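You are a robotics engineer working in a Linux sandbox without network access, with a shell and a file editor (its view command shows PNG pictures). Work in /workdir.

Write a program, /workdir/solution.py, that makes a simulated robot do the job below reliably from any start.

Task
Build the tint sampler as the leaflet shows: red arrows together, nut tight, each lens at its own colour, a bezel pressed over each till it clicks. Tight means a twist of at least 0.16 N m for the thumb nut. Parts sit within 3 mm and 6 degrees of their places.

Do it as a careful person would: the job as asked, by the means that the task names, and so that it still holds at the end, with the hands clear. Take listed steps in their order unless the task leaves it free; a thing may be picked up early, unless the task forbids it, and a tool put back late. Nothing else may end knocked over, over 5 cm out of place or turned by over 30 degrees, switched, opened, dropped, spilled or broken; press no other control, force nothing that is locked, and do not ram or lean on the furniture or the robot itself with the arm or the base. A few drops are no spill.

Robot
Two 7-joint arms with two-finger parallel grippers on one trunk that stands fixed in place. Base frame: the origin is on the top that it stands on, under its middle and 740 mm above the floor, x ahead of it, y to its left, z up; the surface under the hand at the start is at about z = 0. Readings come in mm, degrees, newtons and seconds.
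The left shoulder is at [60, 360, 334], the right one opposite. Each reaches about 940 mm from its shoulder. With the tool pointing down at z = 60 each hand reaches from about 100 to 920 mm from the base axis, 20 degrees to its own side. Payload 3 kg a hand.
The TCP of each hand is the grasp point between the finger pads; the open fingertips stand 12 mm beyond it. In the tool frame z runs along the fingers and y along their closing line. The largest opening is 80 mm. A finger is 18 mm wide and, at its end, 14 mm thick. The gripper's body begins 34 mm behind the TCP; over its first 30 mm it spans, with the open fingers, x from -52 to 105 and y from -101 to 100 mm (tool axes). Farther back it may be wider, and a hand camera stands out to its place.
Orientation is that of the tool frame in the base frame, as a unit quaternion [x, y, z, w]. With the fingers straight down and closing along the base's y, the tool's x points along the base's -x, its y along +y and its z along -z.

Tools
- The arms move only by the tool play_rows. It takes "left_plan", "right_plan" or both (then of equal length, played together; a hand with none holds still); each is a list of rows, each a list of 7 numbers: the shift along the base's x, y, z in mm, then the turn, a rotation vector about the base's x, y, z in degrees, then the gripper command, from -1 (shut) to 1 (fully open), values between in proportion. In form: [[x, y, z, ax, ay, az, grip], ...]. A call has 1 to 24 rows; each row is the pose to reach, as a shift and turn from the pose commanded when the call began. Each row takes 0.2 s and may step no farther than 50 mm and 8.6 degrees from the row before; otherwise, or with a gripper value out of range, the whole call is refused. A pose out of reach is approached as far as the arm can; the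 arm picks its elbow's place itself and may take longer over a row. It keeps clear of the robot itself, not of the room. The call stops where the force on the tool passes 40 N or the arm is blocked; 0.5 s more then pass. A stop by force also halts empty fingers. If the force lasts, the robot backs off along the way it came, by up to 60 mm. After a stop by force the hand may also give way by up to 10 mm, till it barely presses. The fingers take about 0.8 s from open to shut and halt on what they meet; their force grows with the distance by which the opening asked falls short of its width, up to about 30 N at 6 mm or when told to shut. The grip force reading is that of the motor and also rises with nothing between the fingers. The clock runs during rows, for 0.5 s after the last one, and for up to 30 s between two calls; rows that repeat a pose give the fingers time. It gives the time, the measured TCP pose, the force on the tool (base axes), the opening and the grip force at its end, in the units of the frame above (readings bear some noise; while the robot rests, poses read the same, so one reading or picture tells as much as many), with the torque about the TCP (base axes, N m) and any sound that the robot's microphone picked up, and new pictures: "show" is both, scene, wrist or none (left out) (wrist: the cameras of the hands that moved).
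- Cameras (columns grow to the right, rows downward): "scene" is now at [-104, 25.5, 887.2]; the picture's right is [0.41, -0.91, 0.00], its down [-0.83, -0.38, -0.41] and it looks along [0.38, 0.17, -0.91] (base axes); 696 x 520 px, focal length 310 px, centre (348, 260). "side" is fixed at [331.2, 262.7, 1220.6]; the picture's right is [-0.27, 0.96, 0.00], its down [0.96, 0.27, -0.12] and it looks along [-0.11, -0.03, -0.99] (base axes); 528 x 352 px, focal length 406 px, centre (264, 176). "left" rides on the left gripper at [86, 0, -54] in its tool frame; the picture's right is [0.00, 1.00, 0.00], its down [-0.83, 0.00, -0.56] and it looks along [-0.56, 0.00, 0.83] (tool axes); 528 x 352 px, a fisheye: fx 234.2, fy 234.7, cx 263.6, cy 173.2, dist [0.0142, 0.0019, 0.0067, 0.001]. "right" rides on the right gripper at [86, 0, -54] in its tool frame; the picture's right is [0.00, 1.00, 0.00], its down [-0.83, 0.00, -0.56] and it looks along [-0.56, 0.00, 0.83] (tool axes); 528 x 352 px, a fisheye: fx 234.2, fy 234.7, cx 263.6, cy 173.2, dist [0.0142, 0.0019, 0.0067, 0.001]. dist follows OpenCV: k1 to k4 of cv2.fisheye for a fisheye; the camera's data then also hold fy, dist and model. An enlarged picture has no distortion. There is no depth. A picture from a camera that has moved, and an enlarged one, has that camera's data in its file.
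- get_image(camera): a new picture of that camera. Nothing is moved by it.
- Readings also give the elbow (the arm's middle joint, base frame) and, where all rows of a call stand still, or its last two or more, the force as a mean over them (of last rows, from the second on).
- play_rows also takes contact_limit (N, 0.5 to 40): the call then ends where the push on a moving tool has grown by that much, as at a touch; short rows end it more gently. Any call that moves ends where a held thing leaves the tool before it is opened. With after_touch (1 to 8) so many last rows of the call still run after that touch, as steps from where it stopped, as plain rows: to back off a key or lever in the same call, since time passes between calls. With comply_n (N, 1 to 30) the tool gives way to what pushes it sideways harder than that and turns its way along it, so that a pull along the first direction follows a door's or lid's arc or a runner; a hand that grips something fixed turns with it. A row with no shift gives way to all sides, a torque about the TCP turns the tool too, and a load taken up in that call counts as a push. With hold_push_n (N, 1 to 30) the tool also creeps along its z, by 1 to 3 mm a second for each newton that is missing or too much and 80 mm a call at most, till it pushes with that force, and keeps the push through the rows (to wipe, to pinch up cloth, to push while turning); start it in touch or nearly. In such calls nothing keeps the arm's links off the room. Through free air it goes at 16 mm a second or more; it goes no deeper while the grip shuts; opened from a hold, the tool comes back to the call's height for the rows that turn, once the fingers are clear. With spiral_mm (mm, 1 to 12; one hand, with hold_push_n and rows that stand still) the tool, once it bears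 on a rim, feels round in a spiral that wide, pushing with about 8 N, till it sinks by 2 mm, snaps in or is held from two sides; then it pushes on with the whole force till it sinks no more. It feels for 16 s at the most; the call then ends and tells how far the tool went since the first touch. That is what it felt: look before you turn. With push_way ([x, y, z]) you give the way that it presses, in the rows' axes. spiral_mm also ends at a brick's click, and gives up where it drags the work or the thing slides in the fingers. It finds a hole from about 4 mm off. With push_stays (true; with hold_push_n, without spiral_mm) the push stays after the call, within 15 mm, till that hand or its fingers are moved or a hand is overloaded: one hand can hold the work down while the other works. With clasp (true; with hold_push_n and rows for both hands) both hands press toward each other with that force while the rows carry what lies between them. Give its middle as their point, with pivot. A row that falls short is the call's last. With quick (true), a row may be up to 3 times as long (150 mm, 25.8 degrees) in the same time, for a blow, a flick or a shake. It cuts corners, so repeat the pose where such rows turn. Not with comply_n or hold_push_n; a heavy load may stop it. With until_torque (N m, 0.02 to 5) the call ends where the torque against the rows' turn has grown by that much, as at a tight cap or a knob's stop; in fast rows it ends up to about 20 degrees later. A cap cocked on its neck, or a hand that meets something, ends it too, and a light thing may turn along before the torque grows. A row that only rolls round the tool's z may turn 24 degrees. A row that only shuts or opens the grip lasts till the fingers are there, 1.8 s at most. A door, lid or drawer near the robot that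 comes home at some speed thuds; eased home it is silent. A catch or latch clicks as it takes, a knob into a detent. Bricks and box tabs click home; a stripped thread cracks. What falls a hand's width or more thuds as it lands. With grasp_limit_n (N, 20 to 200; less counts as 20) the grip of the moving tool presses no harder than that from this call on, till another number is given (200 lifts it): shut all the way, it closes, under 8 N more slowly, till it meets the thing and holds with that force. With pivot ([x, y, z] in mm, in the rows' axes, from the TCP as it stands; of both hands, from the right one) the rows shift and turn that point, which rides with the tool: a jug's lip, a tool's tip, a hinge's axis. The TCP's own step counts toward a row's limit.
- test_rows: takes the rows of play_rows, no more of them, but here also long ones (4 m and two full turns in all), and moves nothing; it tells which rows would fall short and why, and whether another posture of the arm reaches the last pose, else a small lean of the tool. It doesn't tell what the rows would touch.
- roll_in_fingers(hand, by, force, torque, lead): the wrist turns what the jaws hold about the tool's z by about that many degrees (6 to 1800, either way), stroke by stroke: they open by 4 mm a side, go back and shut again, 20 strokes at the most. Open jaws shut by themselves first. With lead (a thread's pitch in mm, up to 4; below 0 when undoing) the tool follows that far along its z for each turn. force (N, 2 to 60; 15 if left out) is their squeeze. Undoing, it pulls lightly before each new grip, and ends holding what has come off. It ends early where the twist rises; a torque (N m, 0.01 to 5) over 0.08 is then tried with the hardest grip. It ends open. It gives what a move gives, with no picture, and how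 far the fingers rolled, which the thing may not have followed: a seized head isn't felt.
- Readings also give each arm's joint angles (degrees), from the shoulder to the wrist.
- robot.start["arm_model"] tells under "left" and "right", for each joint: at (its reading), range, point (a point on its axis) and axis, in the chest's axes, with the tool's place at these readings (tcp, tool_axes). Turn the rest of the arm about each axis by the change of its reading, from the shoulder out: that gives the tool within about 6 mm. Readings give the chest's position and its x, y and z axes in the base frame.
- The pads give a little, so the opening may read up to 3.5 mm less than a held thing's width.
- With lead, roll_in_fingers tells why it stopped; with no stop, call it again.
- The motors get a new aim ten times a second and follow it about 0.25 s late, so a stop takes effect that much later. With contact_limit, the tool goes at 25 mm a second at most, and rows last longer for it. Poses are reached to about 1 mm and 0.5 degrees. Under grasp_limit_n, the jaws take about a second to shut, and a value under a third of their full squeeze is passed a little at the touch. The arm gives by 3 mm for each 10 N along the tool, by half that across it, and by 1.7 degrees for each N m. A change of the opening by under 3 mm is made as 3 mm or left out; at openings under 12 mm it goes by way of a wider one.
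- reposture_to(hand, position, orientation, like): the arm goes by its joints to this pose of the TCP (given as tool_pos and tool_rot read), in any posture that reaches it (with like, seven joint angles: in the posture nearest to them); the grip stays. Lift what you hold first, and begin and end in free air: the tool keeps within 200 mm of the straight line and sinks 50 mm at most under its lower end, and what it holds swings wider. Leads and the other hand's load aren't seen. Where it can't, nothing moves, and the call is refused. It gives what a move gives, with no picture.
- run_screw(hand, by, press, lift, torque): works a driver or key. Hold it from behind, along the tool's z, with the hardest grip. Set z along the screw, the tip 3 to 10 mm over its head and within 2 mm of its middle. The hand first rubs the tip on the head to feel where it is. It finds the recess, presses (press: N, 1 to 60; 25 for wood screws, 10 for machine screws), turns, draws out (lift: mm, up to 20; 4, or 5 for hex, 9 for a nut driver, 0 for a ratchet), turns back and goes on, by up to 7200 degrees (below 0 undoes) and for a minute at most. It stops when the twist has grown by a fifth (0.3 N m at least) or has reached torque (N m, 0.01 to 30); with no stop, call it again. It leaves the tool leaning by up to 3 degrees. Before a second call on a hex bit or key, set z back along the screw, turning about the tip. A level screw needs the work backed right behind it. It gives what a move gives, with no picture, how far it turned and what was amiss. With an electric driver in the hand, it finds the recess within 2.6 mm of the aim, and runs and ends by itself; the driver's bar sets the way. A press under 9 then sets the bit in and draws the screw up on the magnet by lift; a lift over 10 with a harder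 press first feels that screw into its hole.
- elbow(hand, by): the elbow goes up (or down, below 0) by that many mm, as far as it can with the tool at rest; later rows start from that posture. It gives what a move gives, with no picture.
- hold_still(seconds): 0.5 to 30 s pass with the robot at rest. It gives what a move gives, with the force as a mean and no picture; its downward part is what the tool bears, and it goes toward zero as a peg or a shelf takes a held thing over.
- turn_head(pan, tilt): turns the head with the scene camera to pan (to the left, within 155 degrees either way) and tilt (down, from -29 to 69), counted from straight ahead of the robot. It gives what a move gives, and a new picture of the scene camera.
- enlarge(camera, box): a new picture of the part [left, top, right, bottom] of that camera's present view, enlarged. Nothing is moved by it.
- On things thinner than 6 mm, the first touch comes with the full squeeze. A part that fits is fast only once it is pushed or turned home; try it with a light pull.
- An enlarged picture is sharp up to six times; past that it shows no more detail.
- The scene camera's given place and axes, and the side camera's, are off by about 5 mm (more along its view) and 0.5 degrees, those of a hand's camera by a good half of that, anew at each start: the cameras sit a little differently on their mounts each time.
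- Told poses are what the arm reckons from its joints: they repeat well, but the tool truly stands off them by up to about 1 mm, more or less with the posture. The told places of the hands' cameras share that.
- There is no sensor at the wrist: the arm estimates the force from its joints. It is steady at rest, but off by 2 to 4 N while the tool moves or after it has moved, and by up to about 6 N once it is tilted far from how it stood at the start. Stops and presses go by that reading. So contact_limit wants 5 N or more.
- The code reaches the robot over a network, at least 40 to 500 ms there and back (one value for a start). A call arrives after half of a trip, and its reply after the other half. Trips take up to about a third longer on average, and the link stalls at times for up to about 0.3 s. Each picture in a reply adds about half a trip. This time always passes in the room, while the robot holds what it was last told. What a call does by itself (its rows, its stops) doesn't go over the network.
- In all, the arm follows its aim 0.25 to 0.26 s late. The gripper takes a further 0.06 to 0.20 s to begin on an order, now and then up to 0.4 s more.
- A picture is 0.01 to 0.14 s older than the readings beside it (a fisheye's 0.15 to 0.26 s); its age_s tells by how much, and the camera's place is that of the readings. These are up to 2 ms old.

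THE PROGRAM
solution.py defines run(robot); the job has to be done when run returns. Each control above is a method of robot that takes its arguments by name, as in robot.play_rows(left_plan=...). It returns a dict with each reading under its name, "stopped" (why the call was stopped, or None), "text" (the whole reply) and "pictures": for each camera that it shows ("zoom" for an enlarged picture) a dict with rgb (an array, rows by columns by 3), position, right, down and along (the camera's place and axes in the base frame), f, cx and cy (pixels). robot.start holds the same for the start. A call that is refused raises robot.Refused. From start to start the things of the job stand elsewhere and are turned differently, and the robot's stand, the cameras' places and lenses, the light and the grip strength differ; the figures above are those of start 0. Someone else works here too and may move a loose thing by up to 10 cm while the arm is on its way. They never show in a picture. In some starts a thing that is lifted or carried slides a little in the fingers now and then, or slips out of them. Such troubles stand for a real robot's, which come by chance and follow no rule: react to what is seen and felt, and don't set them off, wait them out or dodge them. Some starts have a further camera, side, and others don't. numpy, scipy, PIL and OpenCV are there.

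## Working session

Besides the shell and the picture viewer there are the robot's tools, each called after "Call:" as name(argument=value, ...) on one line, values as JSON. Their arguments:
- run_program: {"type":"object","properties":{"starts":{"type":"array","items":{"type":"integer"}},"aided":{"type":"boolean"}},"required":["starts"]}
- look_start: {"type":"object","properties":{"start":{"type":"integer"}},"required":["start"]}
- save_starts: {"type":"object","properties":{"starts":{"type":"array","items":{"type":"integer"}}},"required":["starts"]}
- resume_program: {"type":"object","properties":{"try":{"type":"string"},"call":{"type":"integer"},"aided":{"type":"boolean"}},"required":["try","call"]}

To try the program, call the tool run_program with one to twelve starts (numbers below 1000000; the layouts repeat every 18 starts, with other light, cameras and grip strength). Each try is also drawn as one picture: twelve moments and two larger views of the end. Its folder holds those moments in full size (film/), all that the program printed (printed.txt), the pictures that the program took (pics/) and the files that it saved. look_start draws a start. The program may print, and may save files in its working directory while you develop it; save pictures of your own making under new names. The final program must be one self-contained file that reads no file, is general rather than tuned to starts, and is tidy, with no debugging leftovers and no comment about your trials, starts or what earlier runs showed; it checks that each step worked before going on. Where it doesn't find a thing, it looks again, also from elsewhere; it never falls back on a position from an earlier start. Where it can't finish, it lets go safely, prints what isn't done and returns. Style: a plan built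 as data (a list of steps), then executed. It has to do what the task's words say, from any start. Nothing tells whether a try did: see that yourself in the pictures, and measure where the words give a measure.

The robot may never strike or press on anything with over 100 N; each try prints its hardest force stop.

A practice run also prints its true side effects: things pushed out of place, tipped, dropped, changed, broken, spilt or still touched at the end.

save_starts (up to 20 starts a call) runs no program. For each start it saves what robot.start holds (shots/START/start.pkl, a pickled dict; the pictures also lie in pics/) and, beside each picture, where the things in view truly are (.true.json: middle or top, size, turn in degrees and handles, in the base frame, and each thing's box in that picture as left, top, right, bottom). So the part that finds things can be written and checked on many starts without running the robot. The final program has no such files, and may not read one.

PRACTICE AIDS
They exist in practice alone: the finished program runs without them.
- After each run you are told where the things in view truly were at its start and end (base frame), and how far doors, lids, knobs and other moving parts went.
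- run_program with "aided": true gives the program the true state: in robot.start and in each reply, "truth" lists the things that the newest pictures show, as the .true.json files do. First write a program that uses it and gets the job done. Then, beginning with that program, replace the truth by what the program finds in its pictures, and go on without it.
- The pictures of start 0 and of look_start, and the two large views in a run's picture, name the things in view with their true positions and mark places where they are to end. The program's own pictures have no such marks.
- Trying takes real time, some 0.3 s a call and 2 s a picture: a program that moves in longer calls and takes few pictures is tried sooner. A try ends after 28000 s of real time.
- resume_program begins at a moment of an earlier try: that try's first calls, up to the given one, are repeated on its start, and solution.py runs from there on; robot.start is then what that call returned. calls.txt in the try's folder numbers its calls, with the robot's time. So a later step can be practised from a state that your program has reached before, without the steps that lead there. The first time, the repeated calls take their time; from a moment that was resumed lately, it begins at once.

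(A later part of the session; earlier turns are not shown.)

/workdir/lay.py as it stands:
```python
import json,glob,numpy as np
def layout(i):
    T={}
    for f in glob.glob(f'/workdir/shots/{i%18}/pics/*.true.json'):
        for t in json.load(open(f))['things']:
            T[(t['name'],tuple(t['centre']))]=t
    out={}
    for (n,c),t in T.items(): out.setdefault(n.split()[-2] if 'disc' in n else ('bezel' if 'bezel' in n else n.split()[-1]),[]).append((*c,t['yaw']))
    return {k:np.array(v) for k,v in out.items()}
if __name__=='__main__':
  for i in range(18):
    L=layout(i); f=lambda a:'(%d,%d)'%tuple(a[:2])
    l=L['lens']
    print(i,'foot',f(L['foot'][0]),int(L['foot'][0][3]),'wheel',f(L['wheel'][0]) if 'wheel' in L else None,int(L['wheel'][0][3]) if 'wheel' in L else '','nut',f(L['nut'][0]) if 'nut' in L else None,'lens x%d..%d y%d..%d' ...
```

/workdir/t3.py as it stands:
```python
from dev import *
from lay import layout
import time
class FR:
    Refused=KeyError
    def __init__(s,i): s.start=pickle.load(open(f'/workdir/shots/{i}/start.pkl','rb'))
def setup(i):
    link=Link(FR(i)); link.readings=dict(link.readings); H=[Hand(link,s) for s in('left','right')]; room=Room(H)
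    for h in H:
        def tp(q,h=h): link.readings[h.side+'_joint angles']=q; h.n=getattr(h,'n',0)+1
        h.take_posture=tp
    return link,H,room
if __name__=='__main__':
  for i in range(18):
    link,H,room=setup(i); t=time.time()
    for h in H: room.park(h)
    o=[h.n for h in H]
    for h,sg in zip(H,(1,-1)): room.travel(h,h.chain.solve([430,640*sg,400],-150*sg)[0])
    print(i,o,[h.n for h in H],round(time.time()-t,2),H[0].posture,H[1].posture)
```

```bash
cd /workdir; cat src/g_room.py src/h_stock.py
```

```text
# ---------------------------------------------------------------- keeping clear

ALL_YAWS = np.arange(0.0, 360.0, 15.0)
SWINGS = [-150, -135, -120, -45, -30, 0, 30, 45, 120, 135, 150]
LEAN = 20.0  # so far the tool leans to reach a part that lies close to a pedestal
BINS, BINS_TOP, WALL = 110.0, 220.0, 200.0  # the bins and the bench's back wall begin so far behind the leaflet
SHYNESS = 45.0  # the robot refuses to bring one arm nearer than this to the other
# The head's mast and an arm's pedestal as posts: x, y, radius, top. The column includes the robot's own margin.
MAST = [(0, 0, 55, 105), (38, 0, 34, 105), (-10, 0, 32, 300), (-50, 0, 50, 900)]
PEDESTAL = np.array([(-18, 0, 95, 60), (-80, 0, 85, 140), (0, 0, 98, 334)])
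# The gripper, its camera and the wrist as balls in the tool frame: x, y, z, radius.
GRIPPER = np.vstack([grid([-18, 22], [-89, -45, 0, 45, 89], [-46, -85], [13]), grid([0], [0], [-135, -200, -255], [48]),
                     [[-36, 0, -56, 17], [36, 0, -56, 22], [62, 0, -56, 20], [86, 0, -58, 24]]])
FINGER = np.vstack([grid([-5, 5], [4, 10], [7.5], [4.5]), [[0, 8, -6, 11], [0, 17, -24, 14]]])

Stance = namedtuple("Stance", "merit posture hand")


def best_of(options):
    return max(options, key=lambda option: option[0])


def tool_balls(opening, load=None, hold=None):
    """Balls round the hand and what it holds, in the tool frame."""
    finger = FINGER + [0, opening / 2, 0, 0]
    balls = [GRIPPER, finger, finger * [1, -1, 1, 1]]
    if load:
        rim = (SHAPES[load].radius - 5) * heading(np.arange(0, 360, 15 if load == "wheel" else 60)) + 5 * UP
        balls.append(np.column_stack([hold(rim), np.full(len(rim), 5.0)]))
    return np.vstack(balls)


def arm_balls(chain, postures, tool):
    """Balls round an arm, as centres and radii: one set for the upper arm and one for all beyond the elbow."""
    points, directions, place, axes = chain.forward(postures)
    shoulder, upper_end, elbow, wrist = (points[:, joint] for joint in (0, 2, 3, 4))
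    upper = [shoulder + share * (upper_end - shoulder) for share in (0.3, 0.55, 0.8)]
    upper += [joint + side * 62 * directions[:, k] for joint, k in ((shoulder, 1), (elbow, 3)) for side in (-1, 1)]
    fore = [wrist - back * directions[:, 4] for back in (0, 80, 160, 240)]
    fore += [wrist + side * 45 * directions[:, 5] for side in (-1, 1)]
    hand = tool[:, :3] @ axes.transpose(0, 2, 1) + place[:, None]
    return (np.stack(upper, 1), np.full(len(upper), 60.0)), \
        (np.concatenate([np.stack(fore, 1), hand], 1), np.concatenate([np.full(len(fore), 50.0), tool[:, 3]]))


def gap(these, those):
    """The least distance between two sets of balls, for each posture."""
    return (np.linalg.norm(these[0][:, :, None] - those[0][:, None], axis=-1) - these[1][:, None] - those[1]).min((1, 2))


class Room:
    """What stands on the table, and postures and routes that keep the arms clear of it."""

    def __init__(self, hands):
        self.hands, self.things, self.leaflet = hands, [], None
        self.fixtures = MAST + [post + [*hand.chain.shoulder[:2], 0, 0] for hand in hands for post in PEDESTAL]
        self.failures = []  # the postures at both ends of each move that an arm did not make
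        self.snags = []  # places where a finger met something unseen
        self.whim, self.chance = 0.0, np.random.default_rng(0)  # a whim varies the choice of stances

    def other(self, hand):
        return next(other for other in self.hands if other is not hand)

    def posts(self):
        """Upright cylinders round all that is in the way: x, y, radius, top."""
        held = [hand.load for hand in self.hands]
        table = (0, 0, 5000, 0 if self.leaflet else LEAFLET_HEIGHT)
        standing = [post for thing in self.things if thing.pose and thing not in held for post in thing.posts]
        return np.array([table, *self.fixtures, *self.snags, *standing], float)

    def clearance(self, hand, postures, tool, posts):
        """How far the arm keeps from everything, for each posture."""
        upper, outer = arm_balls(hand.chain, postures, tool)
        centres, radii = outer
        aside = apart(centres[:, :, None], posts) - posts[:, 2]
        above = centres[:, :, None, 2] - posts[:, 3]
        distance = np.where((aside > 0) & (above > 0), np.hypot(aside, above), np.maximum(aside, above)).min(2)
        if self.leaflet:
            x, y, z = np.moveaxis(self.leaflet.inverse()(centres), -1, 0)
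            face = (z * LEAFLET_DEPTH - x * LEAFLET_HEIGHT) / np.hypot(LEAFLET_DEPTH, LEAFLET_HEIGHT)
            outside = np.max([face, -x, np.abs(y) - LEAFLET_WIDTH / 2, z - LEAFLET_HEIGHT], 0)
            rear = self.leaflet.p[0] + np.where((y > 0) & (z < BINS_TOP), BINS, WALL)
            distance = np.min([distance, outside - 8, rear - centres[..., 0]], 0)
        own = upper[0][:, :5], upper[1][:5]
        parked = arm_balls(self.other(hand).chain, BERTH[None], GRIPPER)[0]
        return np.min([(distance - radii).min(1), gap(outer, own), gap(outer, parked) - SHYNESS], 0)

    def failed(self, hand, goals, start=None):
        """How often an arm has failed to get to postures like these, or to get there from one like the start."""
        def like(these, that):
            return np.abs(these - that)[..., :6].max(-1) < 10

        return sum(like(goals, b) * (start is None or like(start, a)) for who, a, b in self.failures if who is hand)

    def merits(self, hand, place, opening, yaws, lean=0.0):
        """For each yaw and each way to hold the arm, the posture over a place and its merit for going down there.

        The merit grows with the slack of the joints and with the clearance, and is negative where there is none.
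        """
        posts, tool = self.posts(), tool_balls(opening)
        posts = posts[(apart(posts, place) > posts[:, 2]) & (apart(posts, place) < posts[:, 2] + 330)]
        yaw, swing, flip = grid(yaws, SWINGS, [1, -1]).T
        high, low = (hand.chain.solve([*place[:2], z], yaw, swing, flip, lean) for z in (HOVER, place[2]))
        slack = np.minimum(hand.chain.slack(high), hand.chain.slack(low))
        merit, fit = np.full(len(yaw), -100.0), slack > 3.5
        if fit.any():
            clear = np.minimum(*(self.clearance(hand, postures[fit], tool, posts) for postures in (high, low)))
            ease = np.minimum(slack[fit], 15) + 0.3 * np.minimum(clear, 30) + np.minimum(clear, 8)
            ease -= 0.3 * np.abs(swing[fit]) ** 0.5 + 2.0 * (flip[fit] < 0)
            ease *= 1 - self.whim * self.chance.random(fit.sum())
            merit[fit] = np.where(clear > 1, np.maximum(ease, 0.1) * 0.2 ** self.failed(hand, high[fit]), clear - 2)
        merit -= 3e-4 * np.nan_to_num(np.abs(high - hand.posture).max(1)) * merit.clip(0)
        return merit.reshape(len(yaws), -1), high.reshape(len(yaws), -1, 7)

    def stances(self, hand, place, opening, yaws=ALL_YAWS, lean=0.0):
        """The best stance over a place for each yaw."""
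        merits, postures = self.merits(hand, place, opening, yaws, lean)
        return [Stance(merits[k, best], postures[k, best], hand) for k, best in enumerate(merits.argmax(1))]

    def swivel(self, hand, place, opening):
        """The stance over a place from which the hand can turn clockwise for long, and that angle."""
        merits, postures = self.merits(hand, place, opening, ALL_YAWS)
        ahead = np.minimum.accumulate([np.roll(merits, k, 0) for k in range(len(ALL_YAWS) - 1)])
        scores = ahead * np.linspace(0, 1, len(ahead))[:, None, None]
        steps, *start = np.unravel_index(scores.argmax(), scores.shape)
        return Stance(scores.max(), postures[tuple(start)], hand), ALL_YAWS[steps]

    def route(self, hand, goal, margin):
        """Postures up to the goal, between which the arm can go straight by its joints; None if there are none."""
        chain, start, posts = hand.chain, hand.posture, self.posts()
        tool = tool_balls(hand.width, hand.load and hand.load.kind, hand.hold)
        at_ends = self.clearance(hand, np.array([start, goal]), tool, posts)

        def free(a, b):
            shares = np.linspace(0, 1, 4 + int(np.abs(b - a).max() / 4))[:, None]
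            postures = a + shares * (b - a)
            places = chain.forward(postures)[2]
            strays = np.linalg.norm(places - places[0] - shares * (places[-1] - places[0]), axis=1).max()
            if strays > 160 or places[:, 2].min() < min(places[0, 2], places[-1, 2]) - 35 or self.failed(hand, b, a):
                return False
            from_ends = np.abs(postures[:, None] - [start, goal]).max(2)
            needed = np.minimum((at_ends - 4 + 0.02 * margin * from_ends).min(1), margin)
            return (self.clearance(hand, postures, tool, posts) > needed).all()

        def cost(*postures):
            """A short way is best, and a low one with a load."""
            height = chain.forward(np.array(postures))[2][:, 2].max() if hand.load else 0.0
            return np.linalg.norm(np.diff(postures, axis=0), axis=1).sum() + 0.7 * height

        if free(start, goal):
            return [goal]
        ends = chain.forward(np.array([start, goal]))[2] - chain.shoulder
        share, reach, height, swing = grid(np.linspace(0, 1, 5), [260, 340, 420, 560], [130, 200, 320], SWINGS).T
        places = reach[:, None] * heading(np.interp(share, [0, 1], bearing(ends))) + chain.shoulder * [1, 1, 0]
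        vias = chain.solve(places + height[:, None] * UP, 0.0, swing)
        vias[:, 6] = np.interp(share, [0, 1], [start[6], goal[6]])
        vias = vias[(chain.slack(vias) > 3.5) & (self.failed(hand, vias) == 0)]
        vias = sorted(vias[self.clearance(hand, vias, tool, posts) > margin], key=lambda via: cost(start, via, goal))
        firsts, lasts = [], []
        for via in vias:
            first, last = free(start, via), free(via, goal)
            if first and last:
                return [via, goal]
            firsts += [via] * int(first)
            lasts += [via] * int(last)
        pairs = sorted(((a, b) for a in firsts[:40] for b in lasts[:40]), key=lambda pair: cost(start, *pair, goal))
        return next(([a, b, goal] for a, b in pairs if free(a, b)), None)

    def go(self, hand, goal):
        """Takes an arm to a posture. A move that fails is kept in mind, and avoided from then on."""
        if np.abs(goal - hand.posture).max() < 0.5:
            return
        route = self.route(hand, goal, 25.0) or self.route(hand, goal, 10.0)
        for posture in route or [goal]:
            self.failures.append((hand, hand.posture, posture))
            if not route:
                raise Setback(f"there is no clear route for the {hand.side} arm")
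            hand.take_posture(posture)
            self.failures.pop()

    def park(self, hand):
        """Puts an arm away at its own side."""
        if not hand.parked:
            self.go(hand, BERTH)

    def travel(self, stance):
        """Takes one arm to a stance, with the other one out of the way."""
        if stance.merit <= 0:
            raise Setback(f"the {stance.hand.side} hand has no room there")
        self.park(self.other(stance.hand))
        self.go(stance.hand, stance.posture)
        stance.hand.lean = LEAN * (stance.hand.pose.tilt > LEAN / 2)
        return stance.hand


# ---------------------------------------------------------------- taking stock

TILES, TILE_REACH = grid([100, 500], [-600, -200, 200, 600], [0]), 200.0
# Places and yaws from which the left hand looks round when the head's camera isn't enough; the right one mirrors them.
LOOKOUTS = [([430, 640, 400], -150), ([420, 130, 400], 180), ([150, 760, 400], -120)]


class Stock:
    """Knows where the parts are, and looks for them when that is in doubt."""

    def __init__(self, link, room):
        self.link, self.room = link, room
        self.foot, self.wheel, self.nut = Thing("foot"), Thing("wheel"), Thing("nut")
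        self.lenses = {colour: Thing("lens", colour) for colour in TINTS}
        self.bezels = [Thing("bezel") for _ in POCKETS]
        self.parts = [self.foot, self.wheel, self.nut, *self.bezels, *self.lenses.values()]
        room.things += self.parts
        self.in_doubt = True
        self.drift = np.zeros(3)  # by how much the head's camera misplaces things
        self.decoys = []  # kinds and places that looked right from afar only
        self.bare = None

    def loose(self, kind):
        return [thing for thing in self.parts if thing.kind == kind and (thing.seat is None or kind == "foot")]

    def floor(self, place):
        """The height of the surface that a small part would lie on at a place."""
        on_wheel = self.wheel.seat is not None and apart(place, self.wheel.pose.p) < WHEEL_RADIUS
        return (FOOT_TOP + PLATE) * on_wheel

    def views(self, whole, enlarge):
        """Enlarged views, with their centres, of the tiles and the large parts that a camera sees."""
        border = leaflet_border(10)
        leaflet = self.room.leaflet(np.vstack([border, border * [1, 1, 0]]))
        whole.hide(leaflet)
        large = [found.pose.p for kind in ("foot", "wheel") if self.loose(kind)
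                 for found in matches(whole, SHAPES[kind], FROM_AFAR[kind][0], [300, 0], 750)[:1]]
        for centre, reach in [(centre, 30.0) for centre in large] + [(tile, TILE_REACH) for tile in TILES]:
            pixels = whole.project(centre + grid(*[np.linspace(-reach, reach, 5)] * 2, [0]))
            if whole.shows(pixels).mean() > 0.4 and (whole.fisheye is None or whole.scale(centre) > 0.3):
                margin = reach + (35 if reach == TILE_REACH else FOOT_RADIUS)
                view = enlarge(centre + grid([-margin, margin], [-margin, margin], [0]))
                view.hide(leaflet)
                yield view, centre, reach

    def head_views(self):
        for hand in self.room.hands:
            self.room.park(hand)
        for pan, tilt in ((0, 62), (15, 55), (-15, 55)):
            picture = self.link("turn_head", pan=pan, tilt=tilt)["pictures"]["scene"]
            whole = View(picture, told_camera(picture).shifted(self.drift))
            leaflet = find_leaflet(whole)
            if leaflet.support > 0.4:
                self.room.leaflet, self.overview = leaflet.pose, whole
                return self.views(whole, lambda points: self.link.enlarged("scene", whole, whole.project(points)))
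        raise Setback("the leaflet is nowhere to be seen")

    def rounds(self):
        """The views of a search, one standpoint after another."""
        yield self.head_views(), True
        for place, yaw in LOOKOUTS:
            for hand in sorted(self.room.hands, key=lambda hand: self.hidden_side() * hand.outward, reverse=True):
                posture = hand.chain.solve(np.multiply(place, [1, hand.outward, 1]), yaw * hand.outward)[0]
                self.room.travel(Stance(1, posture, hand))
                hand.grip(FULL_OPENING)
                yield self.views(hand.look(), hand.look), False

    def hidden_side(self):
        """The side on which the bench reaches farther, as the foot's place tells."""
        return self.foot.pose.p[1] if self.foot.pose else 1.0

    def likeliest(self, sighted):
        """For each kind, the best sightings that are no decoys and don't overlap what is known or each other."""
        mounted = self.wheel.seat is not None
        taken = [(thing.pose.p, SHAPES[thing.kind].radius) for thing in self.parts if thing.seat and thing.kind in SMALL]
        chosen = {kind: [] for kind in FROM_AFAR}
        for kind, best in chosen.items():
            radius = SHAPES[kind].radius
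            decoys = [place for other, place in self.decoys if other == kind]
            decoys += list(self.wheel.pose(POCKETS)) if mounted and kind == "lens" else []
            for found in sorted((found for found in sighted if found.kind == kind), key=lambda found: -found.support):
                free = all(apart(found.pose.p, place) > max(size, radius) for place, size in taken) or kind == "foot"
                if free and len(best) < len(self.loose(kind)) and all(apart(found.pose.p, at) > 15 for at in decoys):
                    best.append(found)
                    taken += [(found.pose.p, radius)] * (kind in SMALL or not mounted)
        return chosen

    def adopt(self, kind, found):
        """Gives each loose thing of a kind the sighting that suits its colour and its last place best."""
        things = self.loose(kind)
        costs = np.array([[0.05 * (not thing.pose or apart(thing.pose.p, one.pose.p) > 25) for thing in things] for one in found])
        if kind == "lens":
            costs += unlikeness([one.colour for one in found], [thing.colour for thing in things])
        for one, thing in zip(*linear_sum_assignment(costs)):
            thing, one = things[thing], found[one]
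            if not thing.seat:
                thing.pose, thing.rough = one.pose, one.rough
            elif apart(thing.pose.p, one.pose.p) > 6 or abs(wrap(thing.pose.yaw - one.pose.yaw)) > 5:
                self.move_sampler(one.pose.shifted(FOOT_TOP * UP))

    def survey(self):
        """Looks for the loose parts from one standpoint after another, till none is missing."""
        sighted = []
        for views, rough in self.rounds():
            sighted += [found for view, centre, reach in views for kind in FROM_AFAR if self.loose(kind)
                        for found in sightings(view, kind, centre, reach, rough)]
            chosen = self.likeliest(sighted)
            for kind, found in chosen.items():
                if found:
                    self.adopt(kind, found)
            if all(len(found) == len(self.loose(kind)) for kind, found in chosen.items()):
                break
        else:
            if not all(thing.pose for thing in self.parts):
                raise Setback("not found: " + ", ".join(thing.name for thing in self.parts if not thing.pose))
        if self.bare is None:
            self.note_fixtures()
        self.in_doubt = False

    def note_fixtures(self):
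        """Notes the pegs that the lenses lie on, and the bare places on the mat."""
        for lens in self.lenses.values():
            self.room.things.append(Thing("peg", pose=level(lens.pose.p * [1, 1, 0])))
            self.room.things[-1].rough = lens.rough
        mat = np.nanmedian([ring_colour(self.overview, bezel.pose, [36, 40], 0) for bezel in self.bezels], 0)
        self.bare = bare_places(self.overview, mat)

    def correct(self, thing, pose):
        """Takes a close sighting over. What the head's camera saw along with the thing is off by as much."""
        if thing.rough and abs(pose.p[2] - thing.pose.p[2]) < 5:
            error = (pose.p - thing.pose.p) * [1, 1, 0]
            self.drift += error
            self.room.leaflet = self.room.leaflet.shifted(error)
            for other in self.room.things:
                other.pose = other.pose.shifted(error * other.rough)
        thing.pose, thing.rough = pose, False

    def miss(self, thing):
        self.in_doubt = True
        self.decoys = self.decoys[-1:] + [(thing.kind, thing.pose.p)] * (thing.kind in ("lens", "bezel"))
        raise Setback(f"the {thing.name} is not where it was")

    def fit(self, thing, seat):
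        thing.seat, thing.pose, thing.rough = seat, self.wheel.pose @ seat, False

    def move_sampler(self, wheel):
        for thing in self.parts:
            thing.pose = wheel @ thing.seat if thing.seat else thing.pose

    def refit_sampler(self, view):
        """Finds the mounted wheel anew in a close view."""
        covered = [apart(POCKETS, bezel.seat.p).argmin() for bezel in self.bezels if bezel.seat]
        guess = level([*self.wheel.pose.p[:2], FOOT_TOP], self.wheel.pose.yaw)
        fit = view.locate(wheel_shape(covered, bool(self.nut.seat)), guess, np.array([3, 3, 0.8, 0.1, 0.1, 1.5]))
        if fit.support < 0.42:
            self.miss(self.wheel)
        self.move_sampler(level(fit.pose.p, fit.pose.yaw))
```

```bash
cd /workdir; cat src/i_handle.py
```

```text
# ---------------------------------------------------------------- handling parts

# How each kind is held: the opening on the way down, the reading with it in the fingers, and the height of the
# grasp point over its underside.
Grip = namedtuple("Grip", "wide width height")
GRIPS = {"wheel": Grip(50.0, 33.0, 20.0), "nut": Grip(44.0, 28.8, 16.0),
         "lens": Grip(52.0, 37.9, 12.3), "bezel": Grip(65.0, 50.9, 14.3)}
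ASKEW = 4.0  # a part that leans more than this in the fingers is laid down and taken again
AT_SEAT = 7.0  # a part that lies nearer than this to its seat is worked into it where it lies
SEARCH = 30.0  # how far from its expected place a close look seeks a thing


def grips(hand, kind):
    return abs(hand.width - GRIPS[kind].width) < 3.0


def grasp_point(kind, pose):
    """Where the grasp point goes for a part that lies so; the fingers reach lower on one that leans."""
    middle = SHAPES[kind].height / 2 if kind != "wheel" else 0.0
    return pose(middle * UP) + (GRIPS[kind].height - middle - np.interp(pose.tilt, [10, 35], [0, 5])) * UP


def grasp_yaws(pose):
    """A part that leans is taken at the ends of its level diameter."""
    return ALL_YAWS if pose.tilt < 8 else bearing(pose.R[:, 2]) + grid([0, 180], [-8, 0, 8]).sum(1)


class Handler:
    """Picks parts up, carries them and lets them go."""

    def __init__(self, room, stock):
        self.room, self.stock, self.hands = room, stock, room.hands

    def stance(self, hands, place, opening, yaws=ALL_YAWS, lean=0.0):
        """The best stance of these hands over a place; an arm that is out already is preferred."""
        options = [best_of(self.room.stances(hand, place, opening, yaws, lean)) for hand in hands]
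        return max(options, key=lambda stance: stance.merit * (1 if stance.hand.parked else 2))

    def look_at(self, hand, thing):
        shape = SHAPES[thing.kind]
        return hand.look(None if shape.radius > 100 else envelope(level(thing.pose.p), shape.radius + SEARCH, shape.height))

    def sight(self, hand, thing):
        """Finds exactly how a thing under the hand lies, and returns the view."""
        view = self.look_at(hand, thing)
        pose = pinpoint(view, thing, SEARCH, self.stock.floor)
        if pose is None:
            self.stock.miss(thing)
        self.stock.correct(thing, pose)
        return view

    def visit(self, thing, yaws=ALL_YAWS):
        """Brings an open hand over a thing, and returns the hand."""
        hand = self.room.travel(self.stance(self.hands, [*thing.pose.p[:2], HOVER], FULL_OPENING, yaws))
        hand.grip(FULL_OPENING)
        return hand

    def on_sampler(self, thing):
        return apart(thing.pose.p, self.stock.foot.pose.p) < FOOT_RADIUS

    def reaches(self, kind, seat):
        """How well the better hand gets a part to a seat, at either of two yaws that lie next to each other."""
        place, opening = grasp_point(kind, seat), GRIPS[kind].wide
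        merits = [[stance.merit for stance in self.room.stances(hand, place, opening)] for hand in self.hands]
        return np.reshape(merits, (2, -1, 2)).max(1).min(1).max()

    def choose(self, things, seat):
        """The thing, and the stance over it, from which a hand best brings it to a seat; also whether it can."""
        kind, room = things[0].kind, self.room
        goal, opening = grasp_point(kind, seat), GRIPS[kind].wide
        puts = {hand: room.stances(hand, goal, opening) for hand in self.hands}
        options = []
        for thing in things:
            place, yaws = grasp_point(kind, thing.pose), grasp_yaws(thing.pose)
            urgency = 1000 if self.on_sampler(thing) else 1
            takes = {hand: room.stances(hand, place, opening, yaws) for hand in self.hands}
            for hand in self.hands:
                ends = [best_of(puts[hand])] * len(yaws)
                if kind == "wheel":
                    ends = room.stances(hand, goal, opening, yaws + seat.yaw - thing.pose.yaw)
                for take, put in zip(takes[hand], ends):
                    both = min(take.merit, put.merit) + 0.1 * (take.merit + put.merit)
                    merit = both * (1 if hand.parked else 1.6) if put.merit > 0 else 0.1 * take.merit
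                    options.append((merit * urgency if take.merit > 0 else -1, thing, take, put.merit > 0))
            if kind != "wheel" and max(best_of(stances).merit for stances in takes.values()) < 12:
                take = best_of([best_of(room.stances(hand, place, opening, yaws, LEAN)) for hand in self.hands])
                options.append((0.3 * take.merit, thing, take, False))
        return best_of(options)[1:]

    def pick(self, thing, stance, seat=None):
        """Takes a thing that lies under the stance and lifts it, unless it is at its seat already."""
        grip = GRIPS[thing.kind]
        hand = self.room.travel(stance)
        hand.grip(grip.wide)
        view, yaw = self.sight(hand, thing), hand.yaw
        if seat and apart(thing.pose.p, seat.p) < AT_SEAT:
            raise Setback(f"the {thing.name} lies at its seat")
        if np.abs(wrap(grasp_yaws(thing.pose) - yaw)).min() > 8:
            raise Setback(f"the {thing.name} leans")
        x, y, z = grasp_point(thing.kind, thing.pose)
        if not hand.lower(hand.at([x, y, max(z, TIP + 0.5 + 0.14 * hand.lean)])):
            for side in (-1, 1):
                x, y, z = hand.pose([0, side * (grip.wide / 2 + 7), TIP])
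                self.room.snags = self.room.snags[-3:] + [(x, y, 3.0, z + 2)]
            raise Setback(f"the fingers met something beside the {thing.name}")
        hand.grip(SHUT)
        if not grips(hand, thing.kind):
            raise Setback(f"the fingers did not get the {thing.name}")
        pose = thing.pose if thing.kind == "wheel" else thing.pose @ level([0, 0, 0], yaw - thing.pose.yaw)
        hand.hold = hand.pose.inverse() @ pose
        if self.on_sampler(thing):
            hand.move(hand.aim.shifted(10 * UP), contact_limit=9)
        hand.load = thing
        hand.rise()
        self.check_load(hand)
        return view

    def note_loss(self, hand):
        """If the load has left the fingers, it has to be looked for."""
        if hand.load and not grips(hand, hand.load.kind):
            hand.load.pose = level([*hand.pose.p[:2], 0], hand.load.pose.yaw)
            hand.load, self.stock.in_doubt = None, True

    def check_load(self, hand):
        name = hand.load.name
        self.note_loss(hand)
        if not hand.load:
            raise Setback(f"the {name} slipped out of the fingers")

    def fetch(self, things, seat):
        """Gets one of the things into a hand that can bring it to the seat, by way of the mat if need be."""
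        for _ in range(3):
            thing, stance, direct = self.choose(things, seat)
            view = self.pick(thing, stance, seat)
            if direct and thing.pose.tilt < ASKEW:
                return stance.hand, view
            self.lay_down(stance.hand)
            things = [thing]
        raise Setback(f"no hand can bring the {thing.name} to its place")

    def over(self, hand, seat, yaws=ALL_YAWS):
        """The best stance from which a hand sets its load on a seat."""
        return self.stance([hand], grasp_point(hand.load.kind, seat), GRIPS[hand.load.kind].wide, yaws)

    def carry(self, stance):
        self.check_load(self.room.travel(stance))

    def refit_hold(self, hand, view):
        """Finds how the load sits in the fingers, and masks it in the view."""
        shape = SHAPES[hand.load.kind]
        spread = [2, 2, 1, 1, 1, 2] if hand.load.kind == "wheel" else [1.8, 0.8, 1, 1, 2.5, 0.1]
        fit = view.locate(shape, hand.pose @ hand.hold, np.array(spread))
        if fit.support > 0.5:
            hand.hold = hand.pose.inverse() @ fit.pose
        if fit.support < 0.5 or fit.pose.tilt > ASKEW:
            raise Setback(f"the {hand.load.name} has shifted in the fingers")
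        view.hide(envelope(fit.pose, shape.radius + 2, shape.height + 1))

    def goal(self, hand, seat):
        """The tool's pose with the load at its seat; a round part keeps its yaw."""
        yaw = seat.yaw if hand.load.kind == "wheel" else (hand.pose @ hand.hold).yaw
        return level(seat.p, yaw) @ hand.hold.inverse()

    def line_up(self, stance, seat, height):
        """Holds the load this high over a seat on the wheel, looks at both, and returns the tool's goal."""
        hand, wheel, shape = stance.hand, self.stock.wheel, SHAPES[stance.hand.load.kind]
        self.carry(stance)
        hand.move(self.goal(hand, wheel.pose @ seat).shifted(height * UP))
        view = hand.look(np.vstack([envelope(hand.pose @ hand.hold, shape.radius + 5, shape.height), envelope(wheel.pose @ seat, 50, 0)]))
        self.check_load(hand)
        self.refit_hold(hand, view)
        self.stock.refit_sampler(view)
        return self.goal(hand, wheel.pose @ seat)

    def let_go(self, hand):
        """Opens the fingers and takes the hand up."""
        if hand.load:
            hand.load.pose, hand.load = hand.pose @ hand.hold, None
        if hand.opening == SHUT:
            hand.grip(round(hand.width + 10))
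        hand.rise()

    def lay_down(self, hand):
        """Lays the load on a bare place of the mat, where both hands reach it if there is such a place."""
        thing, (places, bare), posts = hand.load, self.stock.bare, self.room.posts()[1:]
        shape, grip = SHAPES[thing.kind], GRIPS[thing.kind]
        room = np.minimum(bare, (apart(places[:, None], posts) - posts[:, 2]).min(1))
        places = [*places[(room > shape.radius + 35) & (places[:, :2] % 40 == 0).all(1)]]
        places += [thing.pose.p * [1, 1, 0]] * int(thing.pose.p[2] < 3)
        options = []
        for place in sorted(places, key=lambda place: apart(place, hand.pose.p)):
            own = self.stance([hand], place + grip.height * UP, grip.wide, lean=hand.lean)
            other = self.stance([self.room.other(hand)], place + grip.height * UP, grip.wide)
            options.append((min(own.merit, 18) * np.clip(other.merit / 18, 0.1, 1), own))
            if options[-1][0] == 18:
                break
        if not options:
            raise Setback(f"there is no room to lay the {thing.name} down")
        self.carry(best_of(options)[1])
        lowest = envelope(hand.pose @ hand.hold, shape.radius, 0)[:, 2].min()
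        hand.lower(hand.aim.shifted(-min(lowest - 0.5, hand.aim.p[2] - TIP - 0.5) * UP))
        self.let_go(hand)
        thing.pose = level(thing.pose.p * [1, 1, 0], thing.pose.yaw)

    def free_hands(self):
        """Leaves both hands empty and at least at their hovering height."""
        for hand in self.hands:
            self.note_loss(hand)
            if hand.load:
                hand.rise()
                self.lay_down(hand)
            self.let_go(hand)
```

```bash
cd /workdir; cat src/j_job.py; cat t10.py
```

```text
# ---------------------------------------------------------------- the job

NUT_START = 8.5  # how far the nut rides above the hub when it meets the thread
TIGHT = 0.3  # N m; well over what is asked, since the twist reading is coarse
TRIES = 12


class Job:
    """The steps of the leaflet. Each may be begun again after a setback."""

    def __init__(self, robot):
        self.link = Link(robot)
        self.hands = [Hand(self.link, side) for side in ("left", "right")]
        self.room = Room(self.hands)
        self.stock = Stock(self.link, self.room)
        self.handler = Handler(self.room, self.stock)
        self.pockets = None  # for each colour, the seat of its lens and bezel in the wheel's frame
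        self.home = None  # the yaw at which the sampler stood at first
        self.snaps_before = {}  # for each colour, the snaps heard before its bezel's turn came

    def get_ready(self):
        for hand in self.hands:
            hand.rise(hand.berth[2])
            reach = (hand.pose.p - hand.chain.shoulder) * [1, 1, 0]
            hand.move(hand.pose.shifted(unit(reach) * min(440 - apart(reach), 0)))
        for hand in self.hands:
            self.room.park(hand)
        for hand in self.hands:
            hand.grip(FULL_OPENING)
            hand.calibrate()

    def mount_wheel(self):
        stock, handler, wheel = self.stock, self.handler, self.stock.wheel
        hand = handler.visit(stock.foot, stock.foot.pose.yaw + grid([-70, 70], range(-45, 46, 15)).sum(1))
        handler.sight(hand, stock.foot)
        seat = level([*stock.foot.pose.p[:2], stock.foot.pose.p[2] + FOOT_TOP], stock.foot.pose.yaw)
        if apart(wheel.pose.p, seat.p) > AT_SEAT:
            hand, view = handler.fetch([wheel], seat)
            dots = read_dots(view, wheel.pose)
            if dots is None:
                raise Setback("the wheel's dots can't be read")
            self.pockets = {colour: Pose(POCKETS[pocket]) for colour, pocket in dots.items()}
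            handler.carry(handler.over(hand, seat, [seat.yaw + hand.yaw - (hand.pose @ hand.hold).yaw]))
            handler.refit_hold(hand, hand.look(envelope(hand.pose @ hand.hold, 80, 0)))
            goal = handler.goal(hand, seat)
            hand.move(goal.shifted((HOVER - goal.p[2]) * UP))
            if not hand.lower(goal.shifted(27 * UP)) or hand.rock_down(goal, 27, -0.5) > 2.5:
                raise Setback("the wheel did not go onto the post")
            handler.let_go(hand)
        handler.sight(hand, wheel)
        if np.linalg.norm(wheel.pose.p - seat.p) > 3 or abs(wrap(wheel.pose.yaw - seat.yaw)) > 5:
            raise Setback("the wheel does not sit right")
        stock.fit(wheel, Pose([0, 0, 0]))
        stock.fit(stock.foot, Pose(-FOOT_TOP * UP))
        self.home = seat.yaw

    def start_nut(self):
        """Sets the nut on the stud and turns it into the thread."""
        handler, seat = self.handler, Pose((HUB_TOP + NUT_START) * UP)
        hand, _ = handler.fetch([self.stock.nut], self.stock.wheel.pose @ seat)
        stance, span = self.room.swivel(hand, grasp_point("nut", self.stock.wheel.pose @ seat), GRIPS["nut"].wide)
        goal = handler.line_up(stance, seat, 14)
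        if not hand.lower(goal.shifted(6 * UP)) or hand.rock_down(goal, 6, -1.5) > 2.2:
            raise Setback("the nut did not go onto the stud")
        hand.load = None
        self.stock.fit(self.stock.nut, seat)
        hand.screw(span)
        handler.let_go(hand)

    def twist(self, hand, count):
        """Turns on in small steps; yields the twist reading after each."""
        for _ in range(count):
            hand.screw(5.0)
            yield hand.reading("wrist_torque")[2]

    def proves_tight(self, hand):
        """Takes the nut and turns it on slowly, till the twist is surely enough."""
        idle = np.mean(list(self.twist(hand, 4)))
        self.take_nut(hand)
        twists = []
        for reading in self.twist(hand, 14):
            twists.append(reading - idle)
            if len(twists) > 4 and np.mean(twists[-4:]) > TIGHT:
                return True
        return False

    def over_nut(self):
        """The best stance for turning the nut, and the angle that it allows."""
        swivels = [self.room.swivel(hand, grasp_point("nut", self.stock.nut.pose), GRIPS["nut"].wide) for hand in self.hands]
        return max(swivels, key=lambda swivel: swivel[0].merit * (1 if swivel[0].hand.parked else 1.3))

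    def straddle_nut(self, hand):
        if not hand.lower(hand.at(grasp_point("nut", self.stock.nut.pose))):
            raise Setback("the fingers met something beside the nut")

    def take_nut(self, hand):
        hand.grip(SHUT)
        if not grips(hand, "nut"):
            raise Setback("the fingers did not get the nut")

    def fasten_nut(self):
        stock, handler, nut = self.stock, self.handler, self.stock.nut
        if apart(nut.pose.p, stock.wheel.pose.p) > AT_SEAT:
            self.start_nut()
        stance, span = self.over_nut()
        snug = tight = False
        for _ in range(int(3600 / max(span, 60)) + 4):
            hand = self.room.travel(stance)
            hand.grip(GRIPS["nut"].wide)
            nut.seat = None
            stock.refit_sampler(handler.sight(hand, nut))
            place = stock.wheel.pose.inverse()(nut.pose.p)
            if apart(place) > AT_SEAT:
                raise Setback("the nut has come off the stud")
            nut.seat = Pose(place * UP)
            if tight and place[2] > HUB_TOP + 2.5:
                raise Setback("the nut is stuck above the hub")
            if tight:
                return
            self.straddle_nut(hand)
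            if snug:
                snug = tight = self.proves_tight(hand)
            else:
                self.take_nut(hand)
                snug = bool(hand.screw(span, until_torque=0.25)["stopped"])
            handler.let_go(hand)
        raise Setback("the nut does not get tight")

    def turn_sampler(self, yaw):
        """Lifts the sampler a little by its nut, and sets it down again at this yaw."""
        stock, handler = self.stock, self.handler
        for _ in range(4):
            if abs(wrap(stock.wheel.pose.yaw - yaw)) < 10:
                return
            stance, span = self.over_nut()
            hand = self.room.travel(stance)
            hand.grip(GRIPS["nut"].wide)
            stock.refit_sampler(handler.look_at(hand, stock.nut))
            self.straddle_nut(hand)
            self.take_nut(hand)
            low, before = hand.aim, hand.yaw
            if not hand.play(hand.way(low.shifted(10 * UP), 2.0))["stopped"]:
                hand.screw(min((stock.wheel.pose.yaw - yaw) % 360, span, 180), pitch=0.0, step=ROW_TURN)
            stock.move_sampler(stock.wheel.pose.turned((hand.yaw - before) * UP))
            hand.play(hand.way(Pose(low.p, hand.aim.R), 1.5))
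            handler.let_go(hand)
            view = handler.look_at(hand, stock.wheel)
            stock.refit_sampler(view)
            stock.move_sampler(facing_arrow(view, "wheel", stock.wheel.pose) or stock.wheel.pose)
        raise Setback("the sampler does not turn")

    def bring_within_reach(self, kind, seat):
        """Turns the sampler if a pocket lies where no hand can work."""
        stock, options = self.stock, []
        wheel = stock.wheel.pose
        for yaw in (wheel.yaw, *(self.home + np.array([0, 180, 90, 270]))):
            stock.move_sampler(level(wheel.p, yaw))
            options.append((min(self.handler.reaches(kind, stock.wheel.pose @ seat), 10), yaw))
            if options[-1][0] == 10:
                break
        stock.move_sampler(wheel)
        self.turn_sampler(best_of(options)[1])

    def turn_sampler_back(self):
        self.turn_sampler(self.home)

    def offset(self, thing, seat):
        """Where a part lies as seen from its seat."""
        return (self.stock.wheel.pose @ seat).inverse()(thing.pose.p)

    def seat_lens(self, colour):
        stock, handler, lens, seat = self.stock, self.handler, self.stock.lenses[colour], self.pockets[colour]
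        if apart(self.offset(lens, seat)) > AT_SEAT:
            self.bring_within_reach("lens", seat)
            hand, _ = handler.fetch([lens], stock.wheel.pose @ seat)
            goal = handler.line_up(handler.over(hand, stock.wheel.pose @ seat), seat, 30)
            if not hand.lower(goal.shifted(7 * UP)):
                raise Setback(f"the {lens.name} met something over its pocket")
            tips_on_rim = RIM_TOP - PLATE - (goal.p[2] - TIP - (stock.wheel.pose @ seat).p[2])
            height = hand.rock_down(goal, 7, max(tips_on_rim, 0) - 1.3)
            hand.play([goal.shifted(height * UP)])
            handler.let_go(hand)
        else:
            hand = handler.visit(lens)
        for _ in range(4):
            view = handler.look_at(hand, lens)
            stock.refit_sampler(view)
            pose = lens_at_pocket(view, stock.wheel.pose @ seat)
            if pose and pose.tilt < 4:
                return stock.fit(lens, seat)
            if pose:
                lens.pose = pose
            else:
                handler.sight(hand, lens)
            if apart(self.offset(lens, seat)) > AT_SEAT:
                break
            hand = self.centre_lens(lens, stock.wheel.pose @ seat)
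        raise Setback(f"the {lens.name} is not in its pocket")

    def centre_lens(self, lens, pocket):
        """Closes the fingers round a lens that rests on its pocket's rim, so that it slides in."""
        yaws = bearing(lens.pose.p - pocket.p) + grid([-90, 90], [-15, 0, 15]).sum(1)
        place = pocket.p + (RIM_TOP - PLATE + TIP + 0.6) * UP
        hand = self.room.travel(self.handler.stance(self.hands, place + 3 * UP, 58.0, yaws))
        hand.grip(58.0)
        hand.lower(hand.at(place))
        hand.grip(2 * LENS_RADIUS - 1)
        hand.grip(GRIPS["lens"].wide)
        hand.rise()
        return hand

    def press(self, hand, pose):
        """Presses down from a pose, harder and harder, till something snaps."""
        before = self.link.snaps
        for depth in (3.5, 7.0, 10.0, 13.0):
            stopped = hand.play(hand.way(pose.shifted(-depth * UP), 1.5))["stopped"]
            if stopped or self.link.snaps > before or np.linalg.norm(hand.reading("wrist_force")) > 30:
                break
        hand.play([pose])

    def set_on_rim(self, hand, seat, snaps):
        """Gets the held bezel over a pocket's rim, and returns the tool's goal. It fits at one yaw in thirty degrees."""
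        yaws = ALL_YAWS
        for twist in (15, 7, 15, 15, 0):
            goal = self.handler.line_up(self.handler.over(hand, self.stock.wheel.pose @ seat, yaws), seat, 32)
            if hand.lower(goal.shifted(7 * UP)) and hand.rock_down(goal, 7, -0.5) < 1.7 or self.link.snaps > snaps:
                return goal
            hand.rise()
            yaws = goal.yaw + twist + np.arange(0.0, 360.0, 30.0)
        raise Setback("the bezel does not go over the rim")

    def press_bezel(self, colour):
        stock, handler, seat = self.stock, self.handler, self.pockets[colour]
        before = self.snaps_before.setdefault(colour, self.link.snaps)
        bezel = min(stock.loose("bezel"), key=lambda bezel: apart(self.offset(bezel, seat)))
        if apart(self.offset(bezel, seat)) > AT_SEAT:
            self.bring_within_reach("bezel", seat)
            hand, _ = handler.fetch(stock.loose("bezel"), stock.wheel.pose @ seat)
            bezel, goal = hand.load, self.set_on_rim(hand, seat, before)
            bezel.pose, hand.load = stock.wheel.pose @ seat, None
            if self.link.snaps == before:
                self.press(hand, goal)
            handler.let_go(hand)
        else:
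            hand = handler.visit(bezel)
        handler.sight(hand, bezel)
        if self.link.snaps == before and apart(self.offset(bezel, seat)) < 2.5:
            top = bezel.pose.p + (BEZEL_TOP + TIP) * UP
            hand.grip(2 * BEZEL_HOLE + 1)
            above = hand.at(top)
            hand.move(above.shifted(2 * UP))
            self.press(hand, above)
            hand.rise()
            handler.sight(hand, bezel)
        if self.link.snaps == before or np.linalg.norm(self.offset(bezel, seat)) > 3:
            handler.pick(bezel, handler.choose([bezel], stock.wheel.pose @ seat)[1])
            raise Setback("the bezel did not click")
        stock.fit(bezel, seat)

    def stand_clear(self):
        for hand in self.hands:
            self.room.park(hand)

    def attempt(self, step):
        """Does a step, and begins it again after a setback; returns the last setback if it can't be done."""
        for failures in range(TRIES):
            self.room.whim = min(0.1 * failures, 0.5)
            try:
                self.handler.free_hands()
                if step.needs_parts and self.stock.in_doubt:
                    self.stock.survey()
                return step.action(self, *step.arguments)
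            except Setback as setback:
                print(f"{step.title}: {setback}")
                reason = setback
        return reason


Step = namedtuple("Step", "title action arguments needs_parts", defaults=((), True))
PLAN = [
    Step("get the hands ready", Job.get_ready, needs_parts=False),
    Step("put the wheel on the foot, arrows together", Job.mount_wheel),
    Step("screw the thumb nut tight", Job.fasten_nut),
    *(Step(f"seat the {colour} lens", Job.seat_lens, (colour,)) for colour in TINTS),
    *(Step(f"press a bezel over the {colour} lens", Job.press_bezel, (colour,)) for colour in TINTS),
    Step("leave the sampler facing as it did", Job.turn_sampler_back),
    Step("take the hands clear", Job.stand_clear, needs_parts=False),
]


def run(robot):
    job = Job(robot)
    for number, step in enumerate(PLAN):
        if job.attempt(step):
            job.attempt(PLAN[-1])
            print("Not done:", "; ".join(step.title for step in PLAN[number:-1] or [step]))
            return
    print("The tint sampler is built.")
exec(open('xcommon.py').read())
from lay import layout
from t3 import FR
import time,sys
BZ=json.load(open('bezels.json'))
def fake(i):
    job=Job(FR(i)); job.link.readings=dict(job.link.readings); L=layout(i); st=job.stock
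    for h in job.hands:
        def tp(q,h=h):
            r=job.link.readings; r[h.side+'_joint angles']=q; _,_,p,R=h.chain.forward(q[None]); r[h.side+'_tool_pos']=p[0]; r[h.side+'_tool_rot']=Rotation.from_matrix(R[0]).as_quat(); h.n=getattr(h,'n',0)+1; h.lean=h.pose.tilt; h.aim=h.pose
        h.take_posture=tp
        tp(h.chain.solve([*h.pose.p[:2],max(330,h.pose.p[2])],h.yaw)[0])
    for h in job.hands: job.room.park(h)
    pic=job.link.readings['pictures']['scene']; job.room.leaflet=find_leaflet(View(pic,told_camera(pic))).pose
    lv_=lambda r,z:level([r[0],r[1],z],r[3]-90 if len(r)>3 else 0)
    st.foot.pose=lv_(L['foot'][0],0); st.wheel.pose=lv_(L['wheel'][0],0); st.nut.pose=lv_(L['nut'][0],0)
    for t,r in zip(st.lenses.values(),L['lens']): t.pose=lv_(r,20); job.room.things.append(Thing('peg',pose=lv_(r,0)))
    for t,r in zip(st.bezels,BZ[str(i)]): t.pose=lv_(r,0)
    return job
def one(i):
    job=fake(i); st,H,room=job.stock,job.handler,job.room; out=[]; t0=time.time()
    def do(things,seat):
        thing,take,direct=H.choose(things,seat); h=take.hand; h.n=0; tag='%s%s%.0f'%(thing.kind[0],h.side[0].upper(),take.merit)
        try:
            room.travel(take); h.load=thing; g=grasp_point(thing.kind,thing.pose); h.hold=Pose(g,h.pose.R).inverse()@thing.pose
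            job.link.readings[h.side+'_width']=GRIPS[thing.kind].width
            if direct:
                o=room.travel
                def tr(s): out.append(tag+'/%.0f'%s.merit); return o(s)
                room.travel=tr
                try: H.carry(h,seat)
                finally: room.travel=o
                if h.n>3: out[-1]+='(%d)'%h.n
            else: out.append(tag+'/RELAY%s'%thing.pose.p[:2].round()+'lean'*(h.lean>5))
        except Setback as e: out.append(tag+' FAIL[%s %s]'%(thing.pose.p.round(),e))
        h.load=None; thing.pose=seat; return thing
    W=st.foot.pose.shifted(22*UP); do([st.wheel],W); st.fit(st.wheel,Pose([0,0,0]))
    do([st.nut],W.shifted(32*UP))
    for h in job.hands:
        s,span=room.swivel(h,W.p+48*UP,44); out.append('sw%.0f:%d'%(s.merit,span))
    for k,t in enumerate(st.lenses.values()):
        if t.pose: do([t],W@Pose(POCKETS[k]))
    B=[b for b in st.bezels if b.pose]
    for k in range(len(B)): B.remove(do(B,W@Pose(POCKETS[k])))
    import re
    keep=[o for o in out if not re.fullmatch(r'\w\w(1[5-9]|[23]\d)/(1[5-9]|[23]\d)',o)]
    return '%d %.0fs '%(i,time.time()-t0)+' '.join(keep)
if __name__=='__main__':
    from multiprocessing import Pool
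    for r in Pool().imap(one,list(map(int,sys.argv[1:])) or range(18)): print(r)
```

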